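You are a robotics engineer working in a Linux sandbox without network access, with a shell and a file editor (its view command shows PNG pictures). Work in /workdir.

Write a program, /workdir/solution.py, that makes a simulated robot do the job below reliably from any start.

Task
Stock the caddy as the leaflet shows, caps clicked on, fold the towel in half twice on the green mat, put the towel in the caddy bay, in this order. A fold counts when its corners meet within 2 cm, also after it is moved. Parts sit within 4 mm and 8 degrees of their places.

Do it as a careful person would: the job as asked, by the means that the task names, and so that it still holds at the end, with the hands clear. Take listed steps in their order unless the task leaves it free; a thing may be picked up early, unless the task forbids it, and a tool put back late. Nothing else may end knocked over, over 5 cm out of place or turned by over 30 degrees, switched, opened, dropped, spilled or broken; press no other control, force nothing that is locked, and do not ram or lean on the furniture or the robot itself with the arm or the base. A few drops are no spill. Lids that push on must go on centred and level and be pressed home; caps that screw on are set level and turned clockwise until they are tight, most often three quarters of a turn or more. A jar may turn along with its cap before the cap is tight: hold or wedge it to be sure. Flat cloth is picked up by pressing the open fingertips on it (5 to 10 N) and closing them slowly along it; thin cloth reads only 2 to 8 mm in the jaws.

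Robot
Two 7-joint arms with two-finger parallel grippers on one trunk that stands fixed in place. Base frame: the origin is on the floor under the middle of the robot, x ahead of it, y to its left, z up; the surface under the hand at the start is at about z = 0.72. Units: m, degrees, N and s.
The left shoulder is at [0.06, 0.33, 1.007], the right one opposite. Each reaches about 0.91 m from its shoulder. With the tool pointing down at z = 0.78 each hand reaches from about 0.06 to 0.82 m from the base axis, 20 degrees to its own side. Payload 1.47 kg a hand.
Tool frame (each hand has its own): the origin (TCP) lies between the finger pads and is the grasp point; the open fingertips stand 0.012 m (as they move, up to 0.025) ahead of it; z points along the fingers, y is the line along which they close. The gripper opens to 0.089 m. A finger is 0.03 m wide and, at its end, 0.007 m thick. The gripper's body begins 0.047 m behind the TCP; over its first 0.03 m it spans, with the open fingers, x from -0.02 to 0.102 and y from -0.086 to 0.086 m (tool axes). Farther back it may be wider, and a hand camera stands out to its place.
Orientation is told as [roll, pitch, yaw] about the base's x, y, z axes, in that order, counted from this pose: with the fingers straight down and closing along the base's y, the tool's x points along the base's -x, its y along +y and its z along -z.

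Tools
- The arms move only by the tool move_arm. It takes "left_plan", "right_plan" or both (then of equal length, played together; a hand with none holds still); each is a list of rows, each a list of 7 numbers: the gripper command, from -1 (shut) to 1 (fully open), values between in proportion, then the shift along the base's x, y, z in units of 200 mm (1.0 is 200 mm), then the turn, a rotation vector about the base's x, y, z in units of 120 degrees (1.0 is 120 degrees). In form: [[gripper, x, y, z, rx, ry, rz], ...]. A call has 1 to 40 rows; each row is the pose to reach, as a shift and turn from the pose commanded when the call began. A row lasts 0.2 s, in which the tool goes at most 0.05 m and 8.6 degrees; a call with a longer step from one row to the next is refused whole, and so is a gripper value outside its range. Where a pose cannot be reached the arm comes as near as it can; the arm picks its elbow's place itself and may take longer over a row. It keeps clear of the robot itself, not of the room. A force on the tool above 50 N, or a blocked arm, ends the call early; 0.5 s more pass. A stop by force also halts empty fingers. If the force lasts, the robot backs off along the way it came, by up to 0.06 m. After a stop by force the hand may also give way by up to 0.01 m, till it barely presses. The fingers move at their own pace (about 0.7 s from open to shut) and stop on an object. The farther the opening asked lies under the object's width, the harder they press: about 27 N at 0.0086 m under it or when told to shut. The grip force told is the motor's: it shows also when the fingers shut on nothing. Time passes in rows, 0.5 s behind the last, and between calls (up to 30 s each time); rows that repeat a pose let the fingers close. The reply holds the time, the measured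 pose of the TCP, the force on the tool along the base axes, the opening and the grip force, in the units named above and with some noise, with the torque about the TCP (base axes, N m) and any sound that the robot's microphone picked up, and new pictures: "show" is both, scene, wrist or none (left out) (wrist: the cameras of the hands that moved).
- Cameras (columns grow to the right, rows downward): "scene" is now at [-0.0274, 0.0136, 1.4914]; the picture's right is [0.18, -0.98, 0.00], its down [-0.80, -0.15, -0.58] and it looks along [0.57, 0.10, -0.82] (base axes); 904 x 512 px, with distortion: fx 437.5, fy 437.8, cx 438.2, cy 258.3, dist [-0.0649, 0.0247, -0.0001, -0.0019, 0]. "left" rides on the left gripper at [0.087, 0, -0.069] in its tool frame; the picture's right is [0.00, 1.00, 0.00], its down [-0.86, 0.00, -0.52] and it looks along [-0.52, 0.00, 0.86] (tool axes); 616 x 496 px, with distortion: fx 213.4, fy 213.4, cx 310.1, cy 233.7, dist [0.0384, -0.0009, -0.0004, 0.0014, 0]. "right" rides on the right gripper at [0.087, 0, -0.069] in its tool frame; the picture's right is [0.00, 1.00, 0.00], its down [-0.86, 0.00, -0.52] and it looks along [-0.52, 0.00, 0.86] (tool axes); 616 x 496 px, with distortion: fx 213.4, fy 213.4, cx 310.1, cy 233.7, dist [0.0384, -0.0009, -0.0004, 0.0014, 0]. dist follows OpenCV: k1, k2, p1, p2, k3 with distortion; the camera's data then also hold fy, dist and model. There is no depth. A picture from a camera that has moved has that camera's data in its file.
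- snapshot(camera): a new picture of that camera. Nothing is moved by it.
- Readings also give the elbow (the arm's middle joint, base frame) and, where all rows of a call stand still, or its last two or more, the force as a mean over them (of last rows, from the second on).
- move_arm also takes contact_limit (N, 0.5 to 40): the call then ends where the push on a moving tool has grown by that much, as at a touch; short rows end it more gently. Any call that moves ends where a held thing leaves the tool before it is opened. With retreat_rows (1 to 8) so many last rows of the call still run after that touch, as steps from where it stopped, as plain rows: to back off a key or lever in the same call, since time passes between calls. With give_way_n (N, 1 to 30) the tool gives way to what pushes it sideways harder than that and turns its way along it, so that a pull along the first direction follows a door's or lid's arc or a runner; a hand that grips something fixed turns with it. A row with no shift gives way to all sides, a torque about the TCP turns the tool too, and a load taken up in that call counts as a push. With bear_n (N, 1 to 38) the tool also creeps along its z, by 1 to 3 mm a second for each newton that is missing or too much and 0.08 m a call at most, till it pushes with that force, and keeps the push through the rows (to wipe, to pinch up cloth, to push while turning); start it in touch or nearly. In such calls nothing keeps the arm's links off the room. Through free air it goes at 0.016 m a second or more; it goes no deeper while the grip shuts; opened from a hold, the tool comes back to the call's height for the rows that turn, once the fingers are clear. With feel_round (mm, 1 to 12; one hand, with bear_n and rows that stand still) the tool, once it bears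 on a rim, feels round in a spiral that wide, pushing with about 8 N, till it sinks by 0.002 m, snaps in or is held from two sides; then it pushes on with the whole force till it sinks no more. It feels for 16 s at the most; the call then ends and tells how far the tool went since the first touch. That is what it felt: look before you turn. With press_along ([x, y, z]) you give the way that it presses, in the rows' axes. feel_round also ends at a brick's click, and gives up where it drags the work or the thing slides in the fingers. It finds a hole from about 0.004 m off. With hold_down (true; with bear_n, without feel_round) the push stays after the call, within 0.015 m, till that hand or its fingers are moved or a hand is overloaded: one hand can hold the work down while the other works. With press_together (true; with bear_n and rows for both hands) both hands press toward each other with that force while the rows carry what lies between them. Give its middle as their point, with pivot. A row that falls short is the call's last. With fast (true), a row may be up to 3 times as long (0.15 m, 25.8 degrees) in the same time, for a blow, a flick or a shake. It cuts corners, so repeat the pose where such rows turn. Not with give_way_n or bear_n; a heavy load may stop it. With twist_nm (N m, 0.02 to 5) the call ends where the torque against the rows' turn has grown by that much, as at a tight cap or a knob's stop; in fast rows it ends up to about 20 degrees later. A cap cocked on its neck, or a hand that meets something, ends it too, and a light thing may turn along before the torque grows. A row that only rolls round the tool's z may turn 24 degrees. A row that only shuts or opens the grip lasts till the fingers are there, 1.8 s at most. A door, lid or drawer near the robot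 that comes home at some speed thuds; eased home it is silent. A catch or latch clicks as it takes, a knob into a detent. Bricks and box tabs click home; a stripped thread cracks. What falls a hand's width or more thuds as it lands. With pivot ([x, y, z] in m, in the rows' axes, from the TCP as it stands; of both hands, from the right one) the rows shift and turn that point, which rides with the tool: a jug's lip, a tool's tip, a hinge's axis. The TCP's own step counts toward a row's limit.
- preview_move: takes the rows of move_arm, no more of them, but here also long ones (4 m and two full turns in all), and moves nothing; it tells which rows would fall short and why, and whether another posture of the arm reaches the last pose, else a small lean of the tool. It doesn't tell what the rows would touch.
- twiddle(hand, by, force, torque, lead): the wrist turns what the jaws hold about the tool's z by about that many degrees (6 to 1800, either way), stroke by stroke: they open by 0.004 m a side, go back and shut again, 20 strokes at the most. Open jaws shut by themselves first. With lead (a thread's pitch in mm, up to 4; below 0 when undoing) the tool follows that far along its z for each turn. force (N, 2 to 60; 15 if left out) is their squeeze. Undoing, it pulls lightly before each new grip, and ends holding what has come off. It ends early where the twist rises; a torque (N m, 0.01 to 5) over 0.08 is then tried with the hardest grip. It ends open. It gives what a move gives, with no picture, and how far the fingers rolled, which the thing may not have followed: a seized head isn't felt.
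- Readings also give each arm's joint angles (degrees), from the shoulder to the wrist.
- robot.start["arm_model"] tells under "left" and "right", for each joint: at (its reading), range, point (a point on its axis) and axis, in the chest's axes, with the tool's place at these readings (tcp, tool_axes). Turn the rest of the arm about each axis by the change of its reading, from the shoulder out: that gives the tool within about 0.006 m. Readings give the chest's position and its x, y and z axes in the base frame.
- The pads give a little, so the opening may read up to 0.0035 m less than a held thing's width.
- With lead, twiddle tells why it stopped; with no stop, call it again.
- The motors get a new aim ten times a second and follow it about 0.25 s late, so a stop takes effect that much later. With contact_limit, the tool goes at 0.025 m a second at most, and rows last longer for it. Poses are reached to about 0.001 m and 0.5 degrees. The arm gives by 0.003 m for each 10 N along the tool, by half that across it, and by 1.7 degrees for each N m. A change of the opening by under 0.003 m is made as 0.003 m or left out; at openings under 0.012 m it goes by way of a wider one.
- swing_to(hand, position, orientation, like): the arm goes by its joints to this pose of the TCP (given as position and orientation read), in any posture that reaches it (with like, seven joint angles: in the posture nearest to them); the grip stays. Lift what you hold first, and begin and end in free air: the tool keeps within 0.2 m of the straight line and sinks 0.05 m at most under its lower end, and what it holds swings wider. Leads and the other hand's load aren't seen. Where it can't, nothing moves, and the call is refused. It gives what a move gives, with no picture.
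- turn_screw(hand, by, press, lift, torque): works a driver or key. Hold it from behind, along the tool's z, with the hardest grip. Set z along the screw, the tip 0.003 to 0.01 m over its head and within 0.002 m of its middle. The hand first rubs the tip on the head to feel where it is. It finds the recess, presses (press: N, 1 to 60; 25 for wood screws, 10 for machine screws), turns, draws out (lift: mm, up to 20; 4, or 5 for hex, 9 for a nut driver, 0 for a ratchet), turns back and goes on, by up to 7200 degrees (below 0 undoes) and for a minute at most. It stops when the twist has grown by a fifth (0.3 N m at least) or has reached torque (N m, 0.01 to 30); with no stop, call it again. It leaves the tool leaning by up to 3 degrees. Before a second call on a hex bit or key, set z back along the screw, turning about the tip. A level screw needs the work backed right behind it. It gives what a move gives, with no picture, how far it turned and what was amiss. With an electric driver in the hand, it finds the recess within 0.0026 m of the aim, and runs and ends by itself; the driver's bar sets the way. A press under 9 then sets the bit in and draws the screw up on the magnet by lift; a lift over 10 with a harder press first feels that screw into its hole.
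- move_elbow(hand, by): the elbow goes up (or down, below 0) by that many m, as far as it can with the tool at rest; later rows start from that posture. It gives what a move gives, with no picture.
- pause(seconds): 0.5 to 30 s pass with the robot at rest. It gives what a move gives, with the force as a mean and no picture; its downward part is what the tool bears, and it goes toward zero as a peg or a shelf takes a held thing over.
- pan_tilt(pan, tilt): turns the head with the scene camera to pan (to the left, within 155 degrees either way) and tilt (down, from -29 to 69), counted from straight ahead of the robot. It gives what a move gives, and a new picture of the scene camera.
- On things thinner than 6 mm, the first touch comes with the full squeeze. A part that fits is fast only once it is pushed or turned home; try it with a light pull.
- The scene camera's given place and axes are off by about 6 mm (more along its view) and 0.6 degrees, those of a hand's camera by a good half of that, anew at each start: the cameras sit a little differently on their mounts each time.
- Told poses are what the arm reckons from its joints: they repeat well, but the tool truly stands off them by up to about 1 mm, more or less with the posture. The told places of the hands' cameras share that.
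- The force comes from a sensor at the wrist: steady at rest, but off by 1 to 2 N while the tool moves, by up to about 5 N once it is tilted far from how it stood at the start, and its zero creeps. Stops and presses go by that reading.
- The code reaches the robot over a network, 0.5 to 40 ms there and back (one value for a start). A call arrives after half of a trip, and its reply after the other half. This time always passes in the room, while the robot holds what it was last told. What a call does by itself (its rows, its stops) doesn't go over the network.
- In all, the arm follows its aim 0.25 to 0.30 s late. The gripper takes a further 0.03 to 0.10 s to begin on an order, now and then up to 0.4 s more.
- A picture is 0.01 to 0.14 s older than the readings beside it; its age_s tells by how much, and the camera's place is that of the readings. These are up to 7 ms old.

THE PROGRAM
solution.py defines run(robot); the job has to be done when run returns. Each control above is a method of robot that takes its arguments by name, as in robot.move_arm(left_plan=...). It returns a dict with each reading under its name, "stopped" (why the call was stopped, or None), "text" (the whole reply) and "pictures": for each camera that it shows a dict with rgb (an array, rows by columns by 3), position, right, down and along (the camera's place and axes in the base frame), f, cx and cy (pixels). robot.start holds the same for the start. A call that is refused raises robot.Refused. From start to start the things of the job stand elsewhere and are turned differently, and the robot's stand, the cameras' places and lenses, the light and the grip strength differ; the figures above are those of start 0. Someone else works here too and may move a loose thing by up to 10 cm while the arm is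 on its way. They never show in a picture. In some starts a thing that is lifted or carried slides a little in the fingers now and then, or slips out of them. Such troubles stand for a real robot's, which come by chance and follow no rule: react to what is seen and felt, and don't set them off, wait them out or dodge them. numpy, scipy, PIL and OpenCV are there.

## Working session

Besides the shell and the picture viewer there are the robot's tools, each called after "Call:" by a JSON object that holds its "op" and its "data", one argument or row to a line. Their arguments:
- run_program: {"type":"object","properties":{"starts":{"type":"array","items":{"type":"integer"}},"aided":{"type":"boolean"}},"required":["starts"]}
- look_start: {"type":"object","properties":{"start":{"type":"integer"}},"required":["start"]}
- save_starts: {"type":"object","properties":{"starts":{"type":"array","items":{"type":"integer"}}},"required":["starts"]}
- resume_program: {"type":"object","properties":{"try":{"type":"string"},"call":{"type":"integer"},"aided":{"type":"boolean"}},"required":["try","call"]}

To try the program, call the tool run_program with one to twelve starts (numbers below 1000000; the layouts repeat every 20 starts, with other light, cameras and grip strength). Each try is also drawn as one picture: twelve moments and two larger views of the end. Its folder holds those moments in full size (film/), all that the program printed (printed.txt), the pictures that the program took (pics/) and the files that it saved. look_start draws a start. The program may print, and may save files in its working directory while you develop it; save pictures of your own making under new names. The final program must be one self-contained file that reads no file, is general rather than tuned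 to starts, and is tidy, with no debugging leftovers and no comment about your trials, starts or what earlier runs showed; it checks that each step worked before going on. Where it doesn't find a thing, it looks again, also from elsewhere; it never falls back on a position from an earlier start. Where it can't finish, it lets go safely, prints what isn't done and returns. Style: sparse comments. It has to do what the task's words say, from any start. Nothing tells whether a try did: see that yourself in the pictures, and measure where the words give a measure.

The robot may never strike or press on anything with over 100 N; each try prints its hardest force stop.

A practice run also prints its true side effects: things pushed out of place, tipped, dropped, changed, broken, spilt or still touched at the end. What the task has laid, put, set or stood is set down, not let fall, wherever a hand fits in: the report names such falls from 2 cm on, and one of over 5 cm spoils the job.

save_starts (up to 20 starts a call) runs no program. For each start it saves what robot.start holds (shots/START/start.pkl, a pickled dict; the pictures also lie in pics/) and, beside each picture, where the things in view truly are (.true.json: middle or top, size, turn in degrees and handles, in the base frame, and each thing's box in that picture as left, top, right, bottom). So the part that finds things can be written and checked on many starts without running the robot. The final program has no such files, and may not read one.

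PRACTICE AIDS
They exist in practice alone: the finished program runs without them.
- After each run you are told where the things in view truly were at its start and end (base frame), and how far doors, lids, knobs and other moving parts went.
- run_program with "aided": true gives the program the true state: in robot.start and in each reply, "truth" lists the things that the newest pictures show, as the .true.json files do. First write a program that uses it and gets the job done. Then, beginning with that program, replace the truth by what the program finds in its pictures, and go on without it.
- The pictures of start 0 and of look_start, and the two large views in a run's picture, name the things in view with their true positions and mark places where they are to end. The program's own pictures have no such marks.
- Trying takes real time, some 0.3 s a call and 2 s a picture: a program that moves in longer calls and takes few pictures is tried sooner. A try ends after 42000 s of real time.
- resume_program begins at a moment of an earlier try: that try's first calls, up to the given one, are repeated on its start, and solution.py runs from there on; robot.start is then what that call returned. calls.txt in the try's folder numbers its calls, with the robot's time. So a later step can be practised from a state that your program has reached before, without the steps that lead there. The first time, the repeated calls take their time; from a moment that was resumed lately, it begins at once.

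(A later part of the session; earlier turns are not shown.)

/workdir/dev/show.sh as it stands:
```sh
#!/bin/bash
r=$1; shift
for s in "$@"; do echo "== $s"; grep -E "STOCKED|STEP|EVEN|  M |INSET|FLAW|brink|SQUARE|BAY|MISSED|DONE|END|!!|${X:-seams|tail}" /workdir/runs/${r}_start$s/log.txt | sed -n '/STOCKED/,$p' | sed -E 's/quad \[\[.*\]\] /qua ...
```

Call:
{"op": "run_program", "data": {
  "starts": [340,342,343,345,346,349,350,351,354,355,357,358],
  "aided": true
}}

```text
start 340: the program ran to its end; ended at 397 s after 237 calls; force stops 0; side effects: none; picture: runs/054_start340/film.png
truly, at the start (base frame, m): cleaning caddy middle [0.64, -0.042, 0.738], turned -91.0 degrees; air duster can middle [0.457, 0.109, 0.8], turned -141.0 degrees; wipes pot middle [0.469, -0.127, 0.761], turned 5.0 degrees; blue spray bottle middle [0.367, 0.034, 0.772], turned 158.0 degrees; green spray bottle middle [0.481, 0.011, 0.772], turned -17.0 degrees; swab tube middle [0.387, 0.1, 0.759], turned 162.0 degrees; keyboard brush middle [0.346, -0.156, 0.76], turned -71.0 degrees; label remover bottle middle [0.323, 0.108, 0.757], turned -101.0 degrees; blue spray cap middle [0.344, -0.104, 0.733], turned 50.0 degrees; green spray cap middle [0.372, -0.278, 0.733], turned -128.0 degrees; red spray cap middle [0.436, -0.066, 0.733], turned -24.0 degrees; teal pot lid middle [0.407, -0.209, 0.728], turned 98.0 degrees; towel middle [0.52, 0.37, 0.741], its own corners [[0.562, 0.406, 0.723], [0.575, 0.302, 0.741], [0.547, 0.266, 0.723], [0.405, 0.326, 0.723]], 25% lying open; green mat top [0.56, 0.35, 0.722], turned -90.0 degrees; caddy bay top [0.64, 0.028, 0.725], turned -91.0 degrees
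truly, at the end (base frame, m): cleaning caddy middle [0.639, -0.037, 0.738], turned -90.0 degrees; air duster can middle [0.458, 0.109, 0.8], turned -142.0 degrees; wipes pot middle [0.469, -0.127, 0.761], turned 5.0 degrees; blue spray bottle middle [0.367, 0.034, 0.772], turned 158.0 degrees; green spray bottle middle [0.481, 0.011, 0.772], turned -17.0 degrees; swab tube middle [0.41, 0.138, 0.735], turned 148.0 degrees; keyboard brush middle [0.346, -0.156, 0.76], turned -71.0 degrees; label remover bottle middle [0.354, 0.124, 0.734], turned -57.0 degrees; blue spray cap middle [0.344, -0.104, 0.733], turned 50.0 degrees; green spray cap middle [0.372, -0.278, 0.733], turned -128.0 degrees; red spray cap middle [0.436, -0.066, 0.733], turned -24.0 degrees; teal pot lid middle [0.407, -0.209, 0.728], turned 98.0 degrees; towel middle [0.637, 0.062, 0.735], its own corners [[0.7, -0.023, 0.726], [0.669, 0.062, 0.737], [0.715, -0.034, 0.736], [0.681, 0.033, 0.726]], 25% lying open; green mat top [0.56, 0.35, 0.722], turned -90.0 degrees; caddy bay top [0.639, 0.033, 0.725], turned -90.0 degrees

start 342: the program ran to its end; ended at 361 s after 200 calls; force stops 0; side effects: none; picture: runs/054_start342/film.png
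truly, at the start (base frame, m): cleaning caddy middle [0.645, -0.17, 0.738], turned -88.0 degrees; air duster can middle [0.42, 0.004, 0.8], turned -12.0 degrees; wipes pot middle [0.436, -0.22, 0.761], turned 5.0 degrees; blue spray bottle middle [0.393, -0.152, 0.772], turned -2.0 degrees; green spray bottle middle [0.479, -0.127, 0.772], turned -2.0 degrees; swab tube middle [0.351, -0.301, 0.759], turned 92.0 degrees; keyboard brush middle [0.384, -0.356, 0.76], turned -135.0 degrees; label remover bottle middle [0.39, -0.065, 0.757], turned 38.0 degrees; blue spray cap middle [0.34, -0.101, 0.733], turned 177.0 degrees; green spray cap middle [0.37, -0.242, 0.733], turned -146.0 degrees; red spray cap middle [0.327, -0.353, 0.733], turned -12.0 degrees; teal pot lid middle [0.472, -0.326, 0.728], turned -70.0 degrees; towel middle [0.505, 0.295, 0.74], its own corners [[0.535, 0.346, 0.723], [0.598, 0.261, 0.76], [0.581, 0.204, 0.723], [0.371, 0.29, 0.723]], 30% lying open; green mat top [0.56, 0.25, 0.722], turned -90.0 degrees; caddy bay top [0.643, -0.1, 0.725], turned -88.0 degrees
truly, at the end (base frame, m): cleaning caddy middle [0.645, -0.17, 0.738], turned -88.0 degrees; air duster can middle [0.42, 0.004, 0.8], turned -12.0 degrees; wipes pot middle [0.436, -0.22, 0.761], turned 5.0 degrees; blue spray bottle middle [0.393, -0.152, 0.772], turned -2.0 degrees; green spray bottle middle [0.479, -0.127, 0.772], turned -2.0 degrees; swab tube middle [0.351, -0.301, 0.759], turned 92.0 degrees; keyboard brush middle [0.384, -0.356, 0.76], turned -135.0 degrees; label remover bottle middle [0.39, -0.065, 0.757], turned 38.0 degrees; blue spray cap middle [0.34, -0.101, 0.733], turned 177.0 degrees; green spray cap middle [0.37, -0.242, 0.733], turned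 -146.0 degrees; red spray cap middle [0.327, -0.353, 0.733], turned -12.0 degrees; teal pot lid middle [0.472, -0.326, 0.728], turned -70.0 degrees; towel middle [0.641, -0.084, 0.737], its own corners [[0.704, -0.103, 0.729], [0.723, -0.158, 0.726], [0.715, -0.158, 0.726], [0.689, -0.124, 0.732]], 24% lying open; green mat top [0.56, 0.25, 0.722], turned -90.0 degrees; caddy bay top [0.643, -0.1, 0.725], turned -88.0 degrees

start 343: the program ran to its end; ended at 353 s after 207 calls; force stops 0; side effects: none; picture: runs/054_start343/film.png
truly, at the start (base frame, m): cleaning caddy middle [0.641, -0.196, 0.738], turned -93.0 degrees; air duster can middle [0.468, -0.001, 0.8], turned 73.0 degrees; wipes pot middle [0.439, -0.258, 0.761], turned 18.0 degrees; blue spray bottle middle [0.473, -0.161, 0.772], turned -34.0 degrees; green spray bottle middle [0.407, -0.075, 0.772], turned 11.0 degrees; swab tube middle [0.347, -0.109, 0.759], turned -91.0 degrees; keyboard brush middle [0.395, -0.354, 0.76], turned -154.0 degrees; label remover bottle middle [0.465, -0.101, 0.757], turned 14.0 degrees; blue spray cap middle [0.333, -0.241, 0.733], turned 173.0 degrees; green spray cap middle [0.455, -0.341, 0.733], turned 17.0 degrees; red spray cap middle [0.407, -0.164, 0.733], turned -59.0 degrees; teal pot lid middle [0.332, -0.345, 0.728], turned -174.0 degrees; towel middle [0.565, 0.224, 0.74], its own corners [[0.59, 0.273, 0.723], [0.652, 0.198, 0.754], [0.633, 0.128, 0.723], [0.428, 0.217, 0.723]], 29% lying open; green mat top [0.56, 0.25, 0.722], turned -90.0 degrees; caddy bay top [0.645, -0.126, 0.725], turned -93.0 degrees
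truly, at the end (base frame, m): cleaning caddy middle [0.641, -0.196, 0.738], turned -93.0 degrees; air duster can middle [0.468, -0.001, 0.801], turned 73.0 degrees; wipes pot middle [0.439, -0.258, 0.761], turned 18.0 degrees; blue spray bottle middle [0.473, -0.161, 0.772], turned -34.0 degrees; green spray bottle middle [0.407, -0.075, 0.772], turned 11.0 degrees; swab tube middle [0.347, -0.109, 0.759], turned -91.0 degrees; keyboard brush middle [0.395, -0.354, 0.76], turned -154.0 degrees; label remover bottle middle [0.465, -0.101, 0.757], turned 14.0 degrees; blue spray cap middle [0.333, -0.241, 0.733], turned 173.0 degrees; green spray cap middle [0.455, -0.341, 0.733], turned 17.0 degrees; red spray cap middle [0.407, -0.164, 0.733], turned -59.0 degrees; teal pot lid middle [0.332, -0.345, 0.728], turned -174.0 degrees; towel middle [0.645, -0.114, 0.737], its own corners [[0.723, -0.14, 0.727], [0.718, -0.193, 0.726], [0.71, -0.191, 0.727], [0.708, -0.155, 0.726]], 24% lying open; green mat top [0.56, 0.25, 0.722], turned -90.0 degrees; caddy bay top [0.645, -0.126, 0.725], turned -93.0 degrees

start 345: the program ran to its end; ended at 364 s after 206 calls; force stops 0; side effects: none; picture: runs/054_start345/film.png
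truly, at the start (base frame, m): cleaning caddy middle [0.7, -0.185, 0.738], turned -89.0 degrees; air duster can middle [0.458, -0.03, 0.8], turned -7.0 degrees; wipes pot middle [0.449, -0.215, 0.761], turned -173.0 degrees; blue spray bottle middle [0.54, -0.165, 0.772], turned -4.0 degrees; green spray bottle middle [0.473, -0.101, 0.772], turned 92.0 degrees; swab tube middle [0.428, -0.155, 0.759], turned -88.0 degrees; keyboard brush middle [0.49, -0.297, 0.76], turned 47.0 degrees; label remover bottle middle [0.39, -0.03, 0.757], turned 13.0 degrees; blue spray cap middle [0.523, -0.03, 0.733], turned -146.0 degrees; green spray cap middle [0.517, -0.238, 0.733], turned 106.0 degrees; red spray cap middle [0.408, -0.314, 0.733], turned -41.0 degrees; teal pot lid middle [0.49, -0.371, 0.728], turned 178.0 degrees; towel middle [0.615, 0.231, 0.74], its own corners [[0.645, 0.286, 0.723], [0.687, 0.172, 0.748], [0.696, 0.148, 0.723], [0.453, 0.239, 0.723]], 32% lying open; green mat top [0.61, 0.25, 0.722], turned -90.0 degrees; caddy bay top [0.699, -0.115, 0.725], turned -89.0 degrees
truly, at the end (base frame, m): cleaning caddy middle [0.7, -0.185, 0.738], turned -89.0 degrees; air duster can middle [0.458, -0.03, 0.8], turned -7.0 degrees; wipes pot middle [0.449, -0.215, 0.761], turned -173.0 degrees; blue spray bottle middle [0.54, -0.165, 0.772], turned -4.0 degrees; green spray bottle middle [0.473, -0.101, 0.772], turned 92.0 degrees; swab tube middle [0.428, -0.155, 0.759], turned -88.0 degrees; keyboard brush middle [0.49, -0.297, 0.76], turned 47.0 degrees; label remover bottle middle [0.39, -0.03, 0.757], turned 13.0 degrees; green spray cap middle [0.517, -0.238, 0.733], turned 106.0 degrees; red spray cap middle [0.408, -0.314, 0.733], turned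 -41.0 degrees; teal pot lid middle [0.49, -0.371, 0.728], turned 178.0 degrees; towel middle [0.703, -0.102, 0.739], its own corners [[0.725, -0.151, 0.73], [0.748, -0.153, 0.726], [0.729, -0.162, 0.732], [0.743, -0.145, 0.726]], 23% lying open; green mat top [0.61, 0.25, 0.722], turned -90.0 degrees; caddy bay top [0.699, -0.115, 0.725], turned -89.0 degrees

start 346: the program ran to its end; ended at 339 s after 185 calls; force stops 0; side effects: kit towel is still touched; picture: runs/054_start346/film.png
truly, at the start (base frame, m): cleaning caddy middle [0.735, -0.253, 0.738], turned -86.0 degrees; air duster can middle [0.465, -0.091, 0.8], turned 73.0 degrees; wipes pot middle [0.559, -0.374, 0.761], turned -7.0 degrees; blue spray bottle middle [0.554, -0.262, 0.772], turned -156.0 degrees; green spray bottle middle [0.55, -0.121, 0.772], turned -168.0 degrees; swab tube middle [0.481, -0.355, 0.759], turned -14.0 degrees; keyboard brush middle [0.423, -0.186, 0.76], turned -38.0 degrees; label remover bottle middle [0.487, -0.176, 0.757], turned -178.0 degrees; blue spray cap middle [0.555, -0.185, 0.733], turned 131.0 degrees; green spray cap middle [0.489, -0.267, 0.733], turned -48.0 degrees; red spray cap middle [0.446, -0.414, 0.733], turned -52.0 degrees; teal pot lid middle [0.557, -0.458, 0.728], turned -10.0 degrees; towel middle [0.63, 0.098, 0.74], its own corners [[0.65, 0.141, 0.723], [0.716, 0.068, 0.752], [0.704, 0.002, 0.723], [0.507, 0.107, 0.723]], 29% lying open; green mat top [0.66, 0.15, 0.722], turned -90.0 degrees; caddy bay top [0.729, -0.184, 0.725], turned -86.0 degrees
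truly, at the end (base frame, m): cleaning caddy middle [0.735, -0.253, 0.738], turned -86.0 degrees; air duster can middle [0.465, -0.091, 0.801], turned 73.0 degrees; wipes pot middle [0.559, -0.374, 0.761], turned -7.0 degrees; blue spray bottle middle [0.554, -0.262, 0.772], turned -156.0 degrees; green spray bottle middle [0.55, -0.121, 0.772], turned -168.0 degrees; swab tube middle [0.481, -0.355, 0.759], turned -14.0 degrees; keyboard brush middle [0.423, -0.186, 0.76], turned -38.0 degrees; label remover bottle middle [0.487, -0.176, 0.757], turned -178.0 degrees; blue spray cap middle [0.555, -0.185, 0.733], turned 131.0 degrees; green spray cap middle [0.489, -0.267, 0.733], turned -48.0 degrees; red spray cap middle [0.446, -0.414, 0.733], turned -52.0 degrees; teal pot lid middle [0.557, -0.458, 0.728], turned -10.0 degrees; towel middle [0.666, 0.273, 0.752], its own corners [[0.721, 0.172, 0.735], [0.636, 0.298, 0.723], [0.62, 0.322, 0.808], [0.626, 0.304, 0.729]], 14% lying open; green mat top [0.66, 0.15, 0.722], turned -90.0 degrees; caddy bay top [0.729, -0.184, 0.725], turned -86.0 degrees
Looking again: the towel is not where it was.

start 349: the program ran to its end; ended at 701 s after 453 calls; force stops 0; side effects: none; picture: runs/054_start349/film.png
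truly, at the start (base frame, m): cleaning caddy middle [0.631, -0.169, 0.738], turned 88.0 degrees; air duster can middle [0.461, 0.017, 0.8], turned -13.0 degrees; wipes pot middle [0.429, -0.263, 0.761], turned 1.0 degrees; blue spray bottle middle [0.391, -0.149, 0.772], turned -78.0 degrees; green spray bottle middle [0.466, -0.053, 0.772], turned -83.0 degrees; swab tube middle [0.394, -0.005, 0.759], turned -16.0 degrees; keyboard brush middle [0.354, -0.305, 0.76], turned -98.0 degrees; label remover bottle middle [0.354, -0.091, 0.757], turned -143.0 degrees; blue spray cap middle [0.481, -0.135, 0.733], turned 1.0 degrees; green spray cap middle [0.336, -0.21, 0.733], turned 55.0 degrees; red spray cap middle [0.321, -0.372, 0.733], turned -138.0 degrees; teal pot lid middle [0.445, -0.343, 0.728], turned -147.0 degrees; towel middle [0.544, 0.229, 0.745], its own corners [[0.581, 0.255, 0.723], [0.578, 0.144, 0.744], [0.582, 0.116, 0.725], [0.492, 0.307, 0.79]], 21% lying open; caddy bay top [0.629, -0.239, 0.725], turned 88.0 degrees
truly, at the end (base frame, m): cleaning caddy middle [0.631, -0.169, 0.738], turned 88.0 degrees; air duster can middle [0.461, 0.017, 0.8], turned -13.0 degrees; wipes pot middle [0.429, -0.263, 0.761], turned 1.0 degrees; blue spray bottle middle [0.391, -0.149, 0.772], turned -78.0 degrees; green spray bottle middle [0.466, -0.053, 0.772], turned -83.0 degrees; swab tube middle [0.394, -0.005, 0.759], turned -16.0 degrees; keyboard brush middle [0.354, -0.305, 0.76], turned -98.0 degrees; label remover bottle middle [0.354, -0.091, 0.757], turned -143.0 degrees; blue spray cap middle [0.481, -0.135, 0.733], turned 1.0 degrees; green spray cap middle [0.336, -0.21, 0.733], turned 55.0 degrees; red spray cap middle [0.321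, -0.372, 0.733], turned -138.0 degrees; teal pot lid middle [0.445, -0.343, 0.728], turned -147.0 degrees; towel middle [0.544, 0.229, 0.745], its own corners [[0.581, 0.255, 0.723], [0.578, 0.144, 0.744], [0.582, 0.116, 0.725], [0.493, 0.307, 0.79]], 21% lying open; green mat top [0.56, 0.25, 0.722], turned -90.0 degrees; caddy bay top [0.629, -0.239, 0.725], turned 88.0 degrees
Looking again: the towel is not where it was.
Looking again: the towel is not where it was.
Looking again: the towel is not where it was.
Looking again: the towel is not where it was.
Looking again: the towel is not where it was.
Looking again: the towel is not where it was.
Looking again: the towel is not where it was.
Looking again: the towel is not where it was.
Looking again: the towel is not where it was.
Looking again: the towel is not where it was.
Looking again: the towel is not where it was.
Looking again: the towel is not where it was.
Looking again: the towel is not where it was.
Looking again: the towel is not where it was.
Looking again: the towel is not where it was.
Looking again: the towel is not where it was.
Looking again: the towel is not where it was.
Looking again: the towel is not where it was.
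Looking again: the towel is not where it was.
Looking again: the towel is not where it was.
Looking again: the towel is not where it was.
Looking again: the towel is not where it was.
Looking again: the towel is not where it was.
Looking again: the towel is not where it was.
Looking again: the towel is not where it was.
Looking again: the towel is not where it was.
Looking again: the towel is not where it was.
Looking again: the towel is not where it was.
Looking again: the towel is not where it was.
Looking again: the towel is not where it was.
Looking again: the towel is not where it was.
Looking again: the towel is not where it was.
Looking again: the towel is not where it was.
Looking again: the towel is not where it was.
Looking again: the towel is not where it was.
Looking again: the towel is not where it was.
Looking again: the towel is not where it was.
Looking again: the towel is not where it was.
Looking again: the towel is not where it was.
Looking again: the towel is not where it was.
Looking again: the towel is not where it was.
Looking again: the towel is not where it was.
Looking again: the towel is not where it was.
Looking again: the towel is not where it was.
Looking again: the towel is not where it was.
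Looking again: the towel is not where it was.
Looking again: the towel is not where it was.
Looking again: the towel is not where it was.
Looking again: the towel is not where it was.
Looking again: the towel is not where it was.
Looking again: the towel is not where it was.

start 350: the program ran to its end; ended at 357 s after 201 calls; force stops 0; side effects: none; picture: runs/054_start350/film.png
truly, at the start (base frame, m): cleaning caddy middle [0.755, -0.104, 0.738], turned -89.0 degrees; air duster can middle [0.54, 0.046, 0.8], turned -5.0 degrees; wipes pot middle [0.565, -0.176, 0.761], turned -11.0 degrees; blue spray bottle middle [0.568, -0.1, 0.772], turned -2.0 degrees; green spray bottle middle [0.56, -0.028, 0.772], turned -45.0 degrees; swab tube middle [0.438, -0.042, 0.759], turned 131.0 degrees; keyboard brush middle [0.481, -0.299, 0.76], turned 176.0 degrees; label remover bottle middle [0.469, 0.014, 0.757], turned 67.0 degrees; blue spray cap middle [0.5, -0.192, 0.733], turned 155.0 degrees; green spray cap middle [0.486, -0.122, 0.733], turned -139.0 degrees; red spray cap middle [0.43, -0.222, 0.733], turned -71.0 degrees; teal pot lid middle [0.544, -0.27, 0.728], turned -122.0 degrees; towel middle [0.651, 0.348, 0.741], its own corners [[0.686, 0.389, 0.723], [0.717, 0.287, 0.736], [0.708, 0.254, 0.723], [0.525, 0.357, 0.723]], 28% lying open; green mat top [0.66, 0.3, 0.722], turned -90.0 degrees; caddy bay top [0.753, -0.034, 0.725], turned -89.0 degrees
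truly, at the end (base frame, m): cleaning caddy middle [0.754, -0.1, 0.738], turned -88.0 degrees; air duster can middle [0.54, 0.046, 0.8], turned -5.0 degrees; wipes pot middle [0.565, -0.176, 0.761], turned -11.0 degrees; blue spray bottle middle [0.568, -0.1, 0.772], turned -2.0 degrees; green spray bottle middle [0.56, -0.028, 0.772], turned -45.0 degrees; swab tube middle [0.438, -0.042, 0.759], turned 131.0 degrees; keyboard brush middle [0.481, -0.299, 0.76], turned 176.0 degrees; label remover bottle middle [0.469, 0.014, 0.757], turned 67.0 degrees; blue spray cap middle [0.5, -0.192, 0.733], turned 155.0 degrees; green spray cap middle [0.486, -0.122, 0.733], turned -139.0 degrees; red spray cap middle [0.43, -0.222, 0.733], turned -71.0 degrees; teal pot lid middle [0.544, -0.27, 0.728], turned -122.0 degrees; towel middle [0.742, -0.013, 0.739], its own corners [[0.755, 0.018, 0.726], [0.757, 0.016, 0.726], [0.784, -0.108, 0.729], [0.796, -0.051, 0.726]], 23% lying open; green mat top [0.66, 0.3, 0.722], turned -90.0 degrees; caddy bay top [0.752, -0.03, 0.725], turned -88.0 degrees

start 351: the program ran to its end; ended at 379 s after 213 calls; force stops 0; side effects: none; picture: runs/054_start351/film.png
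truly, at the start (base frame, m): cleaning caddy middle [0.648, -0.208, 0.738], turned -92.0 degrees; air duster can middle [0.444, -0.073, 0.8], turned 5.0 degrees; wipes pot middle [0.465, -0.314, 0.761], turned 143.0 degrees; blue spray bottle middle [0.389, -0.174, 0.772], turned 22.0 degrees; green spray bottle middle [0.466, -0.202, 0.772], turned -15.0 degrees; swab tube middle [0.411, -0.233, 0.759], turned -4.0 degrees; keyboard brush middle [0.387, -0.323, 0.76], turned -53.0 degrees; label remover bottle middle [0.459, -0.138, 0.757], turned -73.0 degrees; blue spray cap middle [0.348, -0.09, 0.733], turned 55.0 degrees; green spray cap middle [0.335, -0.405, 0.733], turned -4.0 degrees; red spray cap middle [0.347, -0.239, 0.733], turned 142.0 degrees; teal pot lid middle [0.43, -0.395, 0.728], turned 97.0 degrees; towel middle [0.527, 0.119, 0.74], its own corners [[0.548, 0.159, 0.723], [0.592, 0.056, 0.742], [0.606, 0.028, 0.729], [0.427, 0.14, 0.723]], 27% lying open; green mat top [0.56, 0.2, 0.722], turned -90.0 degrees; caddy bay top [0.65, -0.138, 0.725], turned -92.0 degrees
truly, at the end (base frame, m): cleaning caddy middle [0.648, -0.208, 0.738], turned -92.0 degrees; air duster can middle [0.444, -0.073, 0.8], turned 5.0 degrees; wipes pot middle [0.465, -0.314, 0.761], turned 143.0 degrees; blue spray bottle middle [0.389, -0.174, 0.772], turned 22.0 degrees; green spray bottle middle [0.466, -0.202, 0.772], turned -15.0 degrees; swab tube middle [0.411, -0.233, 0.759], turned -4.0 degrees; keyboard brush middle [0.387, -0.323, 0.76], turned -53.0 degrees; label remover bottle middle [0.459, -0.138, 0.757], turned -73.0 degrees; blue spray cap middle [0.348, -0.09, 0.733], turned 55.0 degrees; green spray cap middle [0.335, -0.405, 0.733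], turned -4.0 degrees; red spray cap middle [0.347, -0.239, 0.733], turned 142.0 degrees; teal pot lid middle [0.43, -0.395, 0.728], turned 97.0 degrees; towel middle [0.641, -0.123, 0.739], its own corners [[0.709, -0.132, 0.726], [0.726, -0.199, 0.728], [0.727, -0.197, 0.727], [0.691, -0.154, 0.732]], 23% lying open; green mat top [0.56, 0.2, 0.722], turned -90.0 degrees; caddy bay top [0.65, -0.138, 0.725], turned -92.0 degrees

start 354: the program ran to its end; ended at 455 s after 252 calls; force stops 0; side effects: none; picture: runs/054_start354/film.png
truly, at the start (base frame, m): cleaning caddy middle [0.702, -0.304, 0.738], turned -87.0 degrees; air duster can middle [0.508, -0.107, 0.8], turned -18.0 degrees; wipes pot middle [0.464, -0.347, 0.761], turned -8.0 degrees; blue spray bottle middle [0.478, -0.254, 0.772], turned 46.0 degrees; green spray bottle middle [0.525, -0.189, 0.772], turned -12.0 degrees; swab tube middle [0.405, -0.098, 0.759], turned -36.0 degrees; keyboard brush middle [0.404, -0.481, 0.76], turned -95.0 degrees; label remover bottle middle [0.387, -0.222, 0.757], turned -91.0 degrees; blue spray cap middle [0.468, -0.181, 0.733], turned -152.0 degrees; green spray cap middle [0.395, -0.277, 0.733], turned -98.0 degrees; red spray cap middle [0.391, -0.342, 0.733], turned 101.0 degrees; teal pot lid middle [0.489, -0.443, 0.728], turned -171.0 degrees; towel middle [0.568, 0.113, 0.741], its own corners [[0.582, 0.162, 0.723], [0.657, 0.074, 0.753], [0.656, 0.046, 0.723], [0.425, 0.087, 0.723]], 29% lying open; caddy bay top [0.698, -0.234, 0.725], turned -87.0 degrees
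truly, at the end (base frame, m): cleaning caddy middle [0.701, -0.301, 0.738], turned -87.0 degrees; air duster can middle [0.509, -0.107, 0.801], turned -17.0 degrees; wipes pot middle [0.464, -0.347, 0.761], turned -8.0 degrees; blue spray bottle middle [0.478, -0.254, 0.772], turned 46.0 degrees; green spray bottle middle [0.525, -0.189, 0.772], turned -12.0 degrees; swab tube middle [0.451, -0.078, 0.734], turned -52.0 degrees; keyboard brush middle [0.404, -0.481, 0.76], turned -95.0 degrees; label remover bottle middle [0.387, -0.222, 0.757], turned -91.0 degrees; blue spray cap middle [0.468, -0.181, 0.733], turned -152.0 degrees; green spray cap middle [0.395, -0.277, 0.733], turned -98.0 degrees; red spray cap middle [0.391, -0.342, 0.733], turned 101.0 degrees; teal pot lid middle [0.489, -0.443, 0.728], turned -171.0 degrees; towel middle [0.696, -0.227, 0.739], its own corners [[0.752, -0.246, 0.73], [0.752, -0.304, 0.726], [0.739, -0.281, 0.726], [0.731, -0.261, 0.726]], 23% lying open; green mat top [0.61, 0.15, 0.722], turned -90.0 degrees; caddy bay top [0.698, -0.231, 0.725], turned -87.0 degrees
Looking again: a hand did not get there.

start 355: the program ran to its end; ended at 334 s after 183 calls; force stops 0; side effects: kit towel is still touched; picture: runs/054_start355/film.png
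truly, at the start (base frame, m): cleaning caddy middle [0.651, -0.126, 0.738], turned -92.0 degrees; air duster can middle [0.465, -0.022, 0.8], turned -8.0 degrees; wipes pot middle [0.413, -0.218, 0.761], turned 5.0 degrees; blue spray bottle middle [0.478, -0.119, 0.772], turned -7.0 degrees; green spray bottle middle [0.485, 0.048, 0.772], turned 103.0 degrees; swab tube middle [0.422, -0.13, 0.759], turned -150.0 degrees; keyboard brush middle [0.372, 0.018, 0.76], turned -93.0 degrees; label remover bottle middle [0.386, -0.075, 0.757], turned -169.0 degrees; blue spray cap middle [0.335, -0.034, 0.733], turned 3.0 degrees; green spray cap middle [0.365, -0.155, 0.733], turned -125.0 degrees; red spray cap middle [0.341, -0.326, 0.733], turned -68.0 degrees; teal pot lid middle [0.42, -0.298, 0.728], turned 41.0 degrees; towel middle [0.565, 0.334, 0.741], its own corners [[0.599, 0.368, 0.723], [0.631, 0.27, 0.746], [0.583, 0.212, 0.723], [0.521, 0.312, 0.761]], 25% lying open; green mat top [0.56, 0.3, 0.722], turned -90.0 degrees; caddy bay top [0.655, -0.056, 0.725], turned -92.0 degrees
truly, at the end (base frame, m): cleaning caddy middle [0.651, -0.126, 0.738], turned -92.0 degrees; air duster can middle [0.465, -0.022, 0.8], turned -8.0 degrees; wipes pot middle [0.413, -0.218, 0.761], turned 5.0 degrees; blue spray bottle middle [0.478, -0.119, 0.772], turned -7.0 degrees; green spray bottle middle [0.485, 0.048, 0.772], turned 103.0 degrees; swab tube middle [0.422, -0.13, 0.759], turned -150.0 degrees; keyboard brush middle [0.372, 0.018, 0.76], turned -93.0 degrees; label remover bottle middle [0.386, -0.075, 0.757], turned -169.0 degrees; blue spray cap middle [0.335, -0.034, 0.733], turned 3.0 degrees; green spray cap middle [0.365, -0.155, 0.733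], turned -125.0 degrees; red spray cap middle [0.341, -0.326, 0.733], turned -68.0 degrees; teal pot lid middle [0.42, -0.298, 0.728], turned 41.0 degrees; towel middle [0.432, 0.454, 0.731], its own corners [[0.515, 0.386, 0.724], [0.469, 0.429, 0.76], [0.495, 0.406, 0.77], [0.512, 0.389, 0.728]], 25% lying open; green mat top [0.56, 0.3, 0.722], turned -90.0 degrees; caddy bay top [0.655, -0.056, 0.725], turned -92.0 degrees

start 357: the program ran to its end; ended at 392 s after 207 calls; force stops 0; side effects: kit towel is still touched; picture: runs/054_start357/film.png
truly, at the start (base frame, m): cleaning caddy middle [0.645, -0.308, 0.738], turned -89.0 degrees; air duster can middle [0.463, -0.149, 0.8], turned -7.0 degrees; wipes pot middle [0.468, -0.441, 0.761], turned -11.0 degrees; blue spray bottle middle [0.362, -0.391, 0.772], turned -86.0 degrees; green spray bottle middle [0.481, -0.323, 0.772], turned 175.0 degrees; swab tube middle [0.335, -0.276, 0.759], turned -61.0 degrees; keyboard brush middle [0.399, -0.442, 0.76], turned 94.0 degrees; label remover bottle middle [0.469, -0.215, 0.757], turned 117.0 degrees; blue spray cap middle [0.431, -0.516, 0.733], turned 69.0 degrees; green spray cap middle [0.359, -0.176, 0.733], turned -107.0 degrees; red spray cap middle [0.407, -0.326, 0.733], turned -163.0 degrees; teal pot lid middle [0.335, -0.48, 0.728], turned -79.0 degrees; towel middle [0.571, 0.037, 0.741], its own corners [[0.601, 0.079, 0.723], [0.619, -0.04, 0.736], [0.638, -0.054, 0.723], [0.43, 0.056, 0.723]], 30% lying open; green mat top [0.56, 0.1, 0.722], turned -90.0 degrees; caddy bay top [0.644, -0.238, 0.725], turned -89.0 degrees
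truly, at the end (base frame, m): cleaning caddy middle [0.645, -0.308, 0.738], turned -89.0 degrees; air duster can middle [0.316, -0.22, 0.746], turned 67.0 degrees; wipes pot middle [0.468, -0.441, 0.761], turned -11.0 degrees; blue spray bottle middle [0.362, -0.391, 0.772], turned -86.0 degrees; green spray bottle middle [0.481, -0.323, 0.772], turned 175.0 degrees; swab tube middle [0.335, -0.276, 0.759], turned -61.0 degrees; keyboard brush middle [0.399, -0.442, 0.76], turned 94.0 degrees; label remover bottle middle [0.469, -0.215, 0.757], turned 117.0 degrees; blue spray cap middle [0.431, -0.516, 0.733], turned 69.0 degrees; green spray cap middle [0.31, -0.264, 0.733], turned -100.0 degrees; red spray cap middle [0.407, -0.326, 0.733], turned -163.0 degrees; teal pot lid middle [0.335, -0.48, 0.728], turned -79.0 degrees; towel middle [0.531, 0.117, 0.729], its own corners [[0.322, 0.046, 0.721], [0.419, 0.27, 0.738], [0.687, 0.191, 0.735], [0.639, -0.058, 0.723]], 82% lying open; green mat top [0.56, 0.1, 0.722], turned -90.0 degrees; caddy bay top [0.644, -0.238, 0.725], turned -89.0 degrees

start 358: the program ran to its end; ended at 338 s after 184 calls; force stops 0; side effects: kit towel is still touched; picture: runs/054_start358/film.png
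truly, at the start (base frame, m): cleaning caddy middle [0.634, -0.146, 0.738], turned -91.0 degrees; air duster can middle [0.434, -0.009, 0.8], turned 8.0 degrees; wipes pot middle [0.388, -0.179, 0.761], turned 2.0 degrees; blue spray bottle middle [0.45, -0.16, 0.772], turned -5.0 degrees; green spray bottle middle [0.465, -0.092, 0.772], turned 104.0 degrees; swab tube middle [0.323, -0.145, 0.759], turned -115.0 degrees; keyboard brush middle [0.378, -0.253, 0.76], turned 62.0 degrees; label remover bottle middle [0.343, 0.007, 0.757], turned 145.0 degrees; blue spray cap middle [0.405, -0.097, 0.733], turned 50.0 degrees; green spray cap middle [0.306, -0.245, 0.733], turned -175.0 degrees; red spray cap middle [0.369, -0.311, 0.733], turned -113.0 degrees; teal pot lid middle [0.44, -0.32, 0.728], turned 102.0 degrees; towel middle [0.564, 0.293, 0.741], its own corners [[0.566, 0.339, 0.723], [0.655, 0.287, 0.743], [0.652, 0.234, 0.723], [0.421, 0.245, 0.723]], 30% lying open; green mat top [0.56, 0.25, 0.722], turned -90.0 degrees; caddy bay top [0.635, -0.076, 0.725], turned -91.0 degrees
truly, at the end (base frame, m): cleaning caddy middle [0.634, -0.149, 0.738], turned -91.0 degrees; air duster can middle [0.434, -0.009, 0.801], turned 7.0 degrees; wipes pot middle [0.388, -0.179, 0.761], turned 2.0 degrees; blue spray bottle middle [0.45, -0.16, 0.772], turned -5.0 degrees; green spray bottle middle [0.465, -0.092, 0.772], turned 104.0 degrees; swab tube middle [0.323, -0.145, 0.759], turned -115.0 degrees; keyboard brush middle [0.378, -0.253, 0.76], turned 62.0 degrees; label remover bottle middle [0.394, 0.009, 0.734], turned -48.0 degrees; blue spray cap middle [0.405, -0.097, 0.733], turned 50.0 degrees; green spray cap middle [0.306, -0.245, 0.733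], turned -175.0 degrees; red spray cap middle [0.369, -0.311, 0.733], turned -113.0 degrees; teal pot lid middle [0.44, -0.32, 0.728], turned 102.0 degrees; towel middle [0.431, 0.333, 0.732], its own corners [[0.501, 0.186, 0.743], [0.499, 0.474, 0.712], [0.512, 0.472, 0.72], [0.495, 0.195, 0.764]], 42% lying open; caddy bay top [0.635, -0.079, 0.725], turned -91.0 degrees
```

```bash
cd /workdir && X=zzzz dev/show.sh 054 340 342 343 345 350 351 354 | grep -v "STEP\|STOCKED\|M round\|END"
```

```text
== 340
brink 58.0 0.0151 [0.4 0.8 0.3] stopped in row 7 (left hand): the force on the tool changed by as much as was asked
 !! 103.5 ['stopped in row 2 (left hand): the held thing left the tool
 EVEN 263.9 seen [-3,25] 0 true [[-36,20],[20,33]] z [-1,1,-26,3]
 EVEN 276.0 seen [-11,2] 0 true [[-31,19],[5,29]] z [2,1,-27,2]
 EVEN 287.0 seen [-11,2] 0 true [[-15,16],[8,33]] z [2,4,-27,3]
 EVEN 298.1 seen [11,2] 0 true [[-2,17],[13,34]] z [2,1,-27,3]
 !! 305.6 ['the right forearm leant on something,up to 54 N','hardest press of base,trunk or arm so far: 54 N','stopped in row 13 (right hand): the arm was blocked (forea
 EVEN 309.6 seen [11,2] 0 true [[-3,16],[13,33]] z [2,1,-27,3]
 INSET 0.05
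 M shut 322.6 o 0.0108 from tip [[-296,-46,0],[-3,-39,4],[15,-29,-23]] K1 in 262 {'grip': 27.7}
 FLAW a layer may lie askew
 M pulled 327.0 o 0.0099 from tip [[-293,-45,-49],[-8,-40,-2],[23,-27,-12]] K1 in 104 {'depth': -0.001}
 M upright 329.5 o 0.0097 from tip [[-157,-40,-143],[-94,17,-132],[22,-29,5]] K1 in 105 goal err [-27,-3] {'axis': 91.551}
 M lean 332.7 o 0.0092 from tip [[-54,-31,-94],[44,16,-65],[16,-32,9]] K1 in 105 
 M down 335.3 max 102 plies [[-31,21],[58,65],[-18,19]] z [7,1,26,34] K1-tip [27,-48,-9] 0.0087
 M free 339.4 max 113 plies [[-31,21],[62,65],[-34,8]] z [7,1,27,13] K1-tip [58,-57,-83] 0.014
 SQUARE 346.6 plies [[-29,24],[68,59],[-33,11]] z [7,1,27,13] max 113 seen top [-34,7] corner [-34,7] lowest [-27,1]
 SQUARE 354.9 plies [[-30,25],[71,53],[-29,6]] z [8,1,11,14] max 111 seen top [-29,0] corner [-32,0] lowest [-30,2]
 M shut 368.7 o 0.0055 from tip [[-135,-76,0],[-40,-39,13],[-123,-98,12]] K1 in 103 {'grip': 4.6}
 M hanging 373.0 max 106 plies [[-4,11],[-32,33],[-50,-16]] z [90,63,158,66] K1-tip [29,-67,-120] 0.0037
 M overbay 378.0 max 106 plies [[-29,-8],[-55,3],[-67,-35]] z [31,10,112,18] K1-tip [34,-38,-128] 0.0037
 M laid 382.3 max 109 plies [[-56,-18],[30,13],[-69,-32]] z [4,4,18,14] K1-tip [-74,-43,-27] 0.0037
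 M released 385.6 max 106 plies [[-56,-19],[29,12],[-67,-34]] z [4,4,15,14] K1-tip [-91,-52,-109] 0.0177
 BAY 392.9 plies [[-56,-19],[29,12],[-67,-34]] z [4,4,15,14] max 106 seen top [-67,-33] corner [-67,-33] lowest 
== 342
brink 63.7 0.0129 [-1.   0.9 -0.5] stopped in row 8 (left hand): the force on the tool changed by as much as was asked
 EVEN 267.1 seen [-3,-3] -2 true [[-1,3],[-2,-3]] z [-5,2,-7,1]
 EVEN 278.5 seen [6,5] -3 true [[5,3],[3,-4]] z [-4,3,-8,1]
 INSET 0.065
 M shut 293.1 o 0.0029 from tip [[-279,-58,2],[11,-57,-4],[14,-61,-7]] K1 in 283 {'grip': 28.6}
 M pulled 296.3 o 0.0029 from tip [[-270,-57,-47],[16,-45,-16],[22,-51,-23]] K1 in 135 {'depth': 0.017}
 M upright 298.7 o 0.0029 from tip [[-151,-57,-123],[8,-53,8],[14,-60,13]] K1 in 135 goal err [-5,-1] {'axis': 87.017}
 M lean 301.0 o 0.0029 from tip [[-58,-60,-81],[-16,-54,2],[-18,-60,4]] K1 in 135 
 M down 303.3 max 18 plies [[3,2],[5,9],[2,2]] z [1,3,16,17] K1-tip [-18,-64,-15] 0.0029
 M free 306.7 max 16 plies [[3,2],[3,9],[4,2]] z [1,3,13,16] K1-tip [12,-75,-89] 0.0134
 SQUARE 315.7 plies [[3,2],[3,9],[4,2]] z [1,3,13,16] max 16 seen top [5,3] corner [-2,0] lowest [-5,-1]
 M shut 329.3 o 0.0064 from tip [[-131,-83,2],[-132,-76,12],[-130,-83,15]] K1 in 135 {'grip': 2.9}
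 FLAW a layer may lie askew
 M hanging 333.8 max 34 plies [[-6,8],[-32,5],[-32,-1]] z [73,73,65,69] K1-tip [39,-67,-137] 0.0038
 M overbay 339.3 max 32 plies [[-8,9],[-32,-1],[-31,-3]] z [12,13,9,11] K1-tip [37,-50,-144] 0.0038
 M laid 343.7 max 59 plies [[-22,16],[-56,-9],[-56,-17]] z [7,10,4,4] K1-tip [-73,-60,-24] 0.0038
 M released 347.1 max 58 plies [[-21,16],[-55,-10],[-55,-18]] z [7,10,4,4] K1-tip [-96,-71,-106] 0.0179
 BAY 356.1 plies [[-21,16],[-55,-10],[-55,-18]] z [7,10,4,4] max 58 seen top [-55,-20] corner [-55,-20] lowest 
== 343
brink 59.7 0.0131 [1.3 1.9 0.5] stopped in row 8 (left hand): the force on the tool changed by as much as was asked
 !! 78.1 ['stopped in row 2 (left hand): the held thing left the tool
 !! 135.7 ['stopped in row 2 (right hand): the held thing left the tool
 EVEN 245.6 seen [31,-3] -17 true [[33,-10],[-2,-15]] z [-7,2,-3,3]
 EVEN 258.2 seen [11,7] -3 true [[11,2],[5,0]] z [-1,3,-4,1]
 EVEN 270.3 seen [5,5] 1 true [[5,4],[5,2]] z [-1,2,-4,2]
 INSET 0.065
 M shut 284.7 o 0.0024 from tip [[-292,-42,1],[2,-57,-1],[5,-62,-4]] K1 in 289 {'grip': 27.6}
 M pulled 288.1 o 0.0024 from tip [[-285,-41,-48],[7,-50,-13],[11,-57,-17]] K1 in 137 {'depth': 0.009}
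 M upright 290.9 o 0.0024 from tip [[-156,-49,-131],[-12,-54,3],[-13,-60,8]] K1 in 137 goal err [-4,0] {'axis': 84.037}
 M lean 293.1 o 0.0024 from tip [[-61,-57,-87],[-28,-41,-17],[-30,-44,-17]] K1 in 137 
 M down 295.6 max 31 plies [[-1,4],[6,30],[9,24]] z [1,2,5,4] K1-tip [-14,-64,-15] 0.0024
 M free 298.9 max 31 plies [[-1,4],[5,30],[6,21]] z [1,2,5,5] K1-tip [16,-76,-89] 0.0136
 SQUARE 307.1 plies [[-2,4],[1,31],[4,22]] z [1,2,5,5] max 31 seen top [3,5] corner [-4,0] lowest [-4,-1]
 M shut 321.6 o 0.0069 from tip [[-138,-80,1],[-132,-54,4],[-131,-63,4]] K1 in 137 {'grip': 4.2}
 FLAW a layer may lie askew
 M hanging 326.0 max 30 plies [[-2,10],[-26,12],[-27,13]] z [80,75,74,78] K1-tip [27,-81,-130] 0.0043
 M overbay 331.7 max 37 plies [[-5,11],[-26,5],[-36,9]] z [9,6,8,12] K1-tip [36,-56,-139] 0.0043
 M laid 335.9 max 55 plies [[-17,14],[-53,11],[-55,2]] z [5,4,5,4] K1-tip [-71,-80,-26] 0.0043
 M released 339.3 max 53 plies [[-16,14],[-52,10],[-53,2]] z [5,4,5,4] K1-tip [-94,-90,-108] 0.0183
 BAY 347.9 plies [[-16,14],[-52,10],[-53,2]] z [5,4,5,4] max 53 seen top [-60,-2] corner [-60,-2] lowest 
== 345
brink 65.8 0.014 [-0.3  0.9 -0.3] stopped in row 8 (left hand): the force on the tool changed by as much as was asked
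 EVEN 268.8 seen [-3,-3] -2 true [[-2,2],[-21,4]] z [-4,30,-8,17]
 EVEN 280.9 seen [4,9] 1 true [[3,4],[3,7]] z [-1,9,-8,12]
 INSET 0.08
 M shut 294.4 o 0.0027 from tip [[-285,-73,7],[12,-76,-3],[17,-78,-7]] K1 in 277 {'grip': 27.7}
 M pulled 297.8 o 0.0027 from tip [[-275,-73,-44],[18,-67,-17],[21,-44,-47]] K1 in 127 {'depth': 0.015}
 M upright 300.4 o 0.0027 from tip [[-154,-73,-121],[-47,-47,1],[47,-49,-2]] K1 in 127 goal err [-7,-2] {'axis': 87.898}
 M lean 302.7 o 0.0027 from tip [[-61,-73,-77],[-43,-41,-29],[-40,-43,-29]] K1 in 127 
 M down 305.1 max 66 plies [[-5,5],[9,65],[2,34]] z [6,7,5,4] K1-tip [-11,-78,-10] 0.0027
 M free 308.5 max 65 plies [[-5,5],[9,64],[2,33]] z [6,7,6,4] K1-tip [19,-89,-84] 0.0136
 SQUARE 317.6 plies [[-5,5],[11,64],[3,33]] z [6,7,6,4] max 65 seen top [-4,23] corner [-6,-1] lowest [-8,-2]
 SQUARE 325.6 plies [[-4,-3],[8,42],[1,9]] z [3,5,4,5] max 47 seen top [1,-2] corner [-5,-2] lowest [-8,-1]
 M shut 334.4 o 0.0052 from tip [[-131,-96,4],[-120,-50,3],[-125,-84,4]] K1 in 127 {'grip': 27.9}
 M hanging 338.8 max 52 plies [[-4,-7],[-2,23],[-27,-21]] z [64,60,79,69] K1-tip [20,-49,-146] 0.0048
 M overbay 344.6 max 39 plies [[1,-5],[-9,17],[-13,-21]] z [6,4,20,14] K1-tip [25,-37,-149] 0.0044
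 M laid 348.9 max 24 plies [[6,-18],[-11,-4],[-2,-23]] z [9,4,11,4] K1-tip [-107,-26,-22] 0.0044
 M released 352.3 max 23 plies [[6,-18],[-11,-4],[-2,-23]] z [8,4,10,4] K1-tip [-129,-37,-105] 0.0176
 BAY 360.0 plies [[6,-18],[-11,-4],[-2,-23]] z [8,4,10,4] max 23 seen top [-39,-41] corner [-39,-41] lowest 
== 350
brink 61.0 0.0131 [-0.8  0.4 -0.1] stopped in row 8 (left hand): the force on the tool changed by as much as was asked
 !! 78.0 ['stopped in row 2 (left hand): the held thing left the tool
 EVEN 259.8 seen [33,-3] -27 true [[34,-18],[-8,-26]] z [-18,2,2,5]
 EVEN 273.0 seen [7,5] -3 true [[6,-4],[-2,-1]] z [2,6,1,5]
 INSET 0.08
 M shut 287.8 o 0.002 from tip [[-300,-54,5],[-4,-71,1],[-9,-76,0]] K1 in 299 {'grip': 23.0}
 M pulled 291.4 o 0.002 from tip [[-294,-47,-45],[-5,-15,-66],[-17,-18,-87]] K1 in 144 {'depth': 0.003}
 M upright 294.2 o 0.002 from tip [[-162,-59,-135],[41,7,-42],[36,-21,-240]] K1 in 144 goal err [-4,-1] {'axis': 81.516}
 M lean 297.4 o 0.0017 from tip [[-56,-74,-88],[-37,-46,-34],[110,-24,-187]] K1 in 144 
 M down 300.7 max 211 plies [[5,-2],[4,10],[185,47]] z [5,5,18,-83] K1-tip [-12,-78,-11] 0.0017
 M free 304.1 max 207 plies [[5,-2],[4,10],[177,46]] z [5,4,18,-89] K1-tip [17,-91,-85] 0.0136
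 SQUARE 313.0 plies [[5,-1],[3,10],[173,61]] z [5,4,18,-89] max 207 seen top [2,9] corner [-2,-2] lowest [-3,-2]
 SQUARE 321.1 plies [[5,-4],[3,4],[172,62]] z [5,4,22,-88] max 209 seen top [1,2] corner [-2,-5] lowest [-3,-2]
 M shut 334.8 o 0.0032 from tip [[-142,-81,3],[-142,-72,21],[33,-2,-68]] K1 in 144 {'grip': 22.6}
 FLAW a layer may lie askew
 M hanging 340.0 max 140 plies [[-2,-10],[-12,15],[56,-21]] z [9,43,47,136] K1-tip [-1,-34,-201] 0.0032
 M overbay 345.2 max 111 plies [[-67,-39],[-109,-19],[-31,-53]] z [7,4,6,78] K1-tip [89,-3,-152] 0.0032
 M laid 349.6 max 124 plies [[-70,-39],[-122,-25],[-1,-2]] z [4,4,7,4] K1-tip [-25,-4,-27] 0.0032
 M released 352.9 max 129 plies [[-70,-39],[-127,-26],[-2,-2]] z [4,4,7,4] K1-tip [-43,-14,-109] 0.018
 FLAW the corners may not meet
== 351
brink 61.4 0.0141 [-0.6 -0.8 -4.2] stopped in row 7 (left hand): the force on the tool changed by as much as was asked
 !! 139.7 ['stopped in row 2 (right hand): the held thing left the tool
 EVEN 269.0 seen [-3,-3] -5 true [[-4,4],[-10,-2]] z [-6,10,-8,18]
 EVEN 280.3 seen [4,11] 5 true [[1,5],[-2,-2]] z [-3,15,-8,14]
 EVEN 293.1 seen [2,6] 2 true [[0,5],[-1,-1]] z [-4,10,-9,9]
 INSET 0.08
 M shut 306.1 o 0.0029 from tip [[-282,-70,9],[6,-79,-5],[11,-78,-9]] K1 in 283 {'grip': 22.5}
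 M pulled 309.4 o 0.0029 from tip [[-276,-64,-47],[12,-48,-41],[13,-35,-51]] K1 in 138 {'depth': 0.018}
 M upright 311.8 o 0.0029 from tip [[-158,-68,-122],[23,-70,-4],[51,-34,-10]] K1 in 138 goal err [-8,-1] {'axis': 85.648}
 M lean 314.2 o 0.0029 from tip [[-60,-73,-80],[-32,-66,-15],[-32,-62,-12]] K1 in 138 
 M down 316.6 max 11 plies [[-1,2],[0,6],[1,1]] z [1,2,10,11] K1-tip [-17,-78,-15] 0.0029
 M free 320.8 max 13 plies [[-1,2],[1,6],[3,1]] z [1,2,13,13] K1-tip [13,-89,-89] 0.0136
 SQUARE 330.0 plies [[-1,2],[0,6],[3,1]] z [1,2,13,13] max 13 seen top [3,2] corner [-2,0] lowest [-8,-2]
 SQUARE 338.3 plies [[-4,2],[-4,5],[-3,1]] z [1,1,12,15] max 14 seen top [-2,1] corner [-6,-1] lowest [-8,-2]
 M shut 347.2 o 0.0043 from tip [[-142,-78,0],[-141,-75,12],[-140,-79,14]] K1 in 138 {'grip': 23.2}
 M hanging 351.6 max 37 plies [[2,3],[-28,1],[-34,-4]] z [68,67,62,65] K1-tip [30,-59,-142] 0.0041
 M overbay 357.1 max 30 plies [[-1,8],[-23,-6],[-27,-7]] z [11,10,8,10] K1-tip [35,-46,-146] 0.0041
 M laid 361.3 max 68 plies [[-23,17],[-64,-20],[-65,-19]] z [4,10,5,6] K1-tip [-63,-59,-27] 0.0041
 M released 364.7 max 69 plies [[-23,17],[-64,-20],[-66,-19]] z [4,10,5,6] K1-tip [-85,-70,-109] 0.018
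 BAY 374.0 plies [[-23,17],[-64,-20],[-66,-19]] z [4,10,5,6] max 69 seen top [-67,-19] corner [-67,-19] lowest 
== 354
brink 63.6 0.015 [0.4 0.6 0.1] stopped in row 7 (left hand): the force on the tool changed by as much as was asked
 !! 139.2 ['stopped in row 1 (right hand): the arm was blocked (hand on something outside)
MISSED 139.2 a hand did not get there
 EVEN 355.4 seen [17,-3] -7 true [[17,-11],[-6,4]] z [2,12,-10,1]
 EVEN 366.6 seen [9,7] -3 true [[8,-7],[0,7]] z [6,6,-10,1]
 INSET 0.08
 M shut 379.3 o 0.0027 from tip [[-278,-73,5],[13,-70,8],[9,-77,-9]] K1 in 270 {'grip': 27.5}
 M pulled 382.5 o 0.0027 from tip [[-273,-73,-46],[18,-57,-21],[14,-40,-48]] K1 in 136 {'depth': 0.018}
 M upright 384.9 o 0.0024 from tip [[-154,-74,-121],[-13,-68,9],[39,-59,-3]] K1 in 136 goal err [-5,-4] {'axis': 87.39}
 M lean 387.4 o 0.0024 from tip [[-59,-75,-79],[-41,-43,-22],[-32,-57,-25]] K1 in 136 
 M down 389.6 max 33 plies [[2,1],[1,33],[14,21]] z [1,4,4,8] K1-tip [-18,-77,-15] 0.0027
 M free 392.9 max 32 plies [[2,1],[1,32],[14,21]] z [1,4,4,8] K1-tip [12,-87,-89] 0.0136
 SQUARE 402.3 plies [[2,1],[0,32],[14,21]] z [1,4,4,8] max 32 seen top [21,1] corner [-3,-2] lowest [-5,-3]
 SQUARE 410.4 plies [[-6,1],[-15,18],[-8,6]] z [1,1,2,5] max 24 seen top [-5,6] corner [-16,-1] lowest [-5,-2]
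 M shut 419.6 o 0.0032 from tip [[-141,-86,0],[-150,-68,2],[-143,-81,6]] K1 in 136 {'grip': 27.8}
 FLAW a layer may lie askew
 M hanging 424.0 max 29 plies [[-11,2],[-27,6],[-27,-4]] z [53,46,46,51] K1-tip [34,-29,-157] 0.0027
 M overbay 429.8 max 48 plies [[-15,0],[-33,-2],[-47,-11]] z [7,4,4,6] K1-tip [40,-24,-150] 0.0027
 M laid 434.0 max 59 plies [[-15,23],[-35,15],[-59,4]] z [9,4,4,4] K1-tip [-87,-54,-22] 0.0027
 M released 438.2 max 58 plies [[-14,22],[-34,15],[-58,3]] z [8,4,4,4] K1-tip [-108,-63,-105] 0.0176
 BAY 448.1 plies [[-14,22],[-34,15],[-58,3]] z [8,4,4,4] max 58 seen top [-72,-12] corner [-72,-12] lowest 
```

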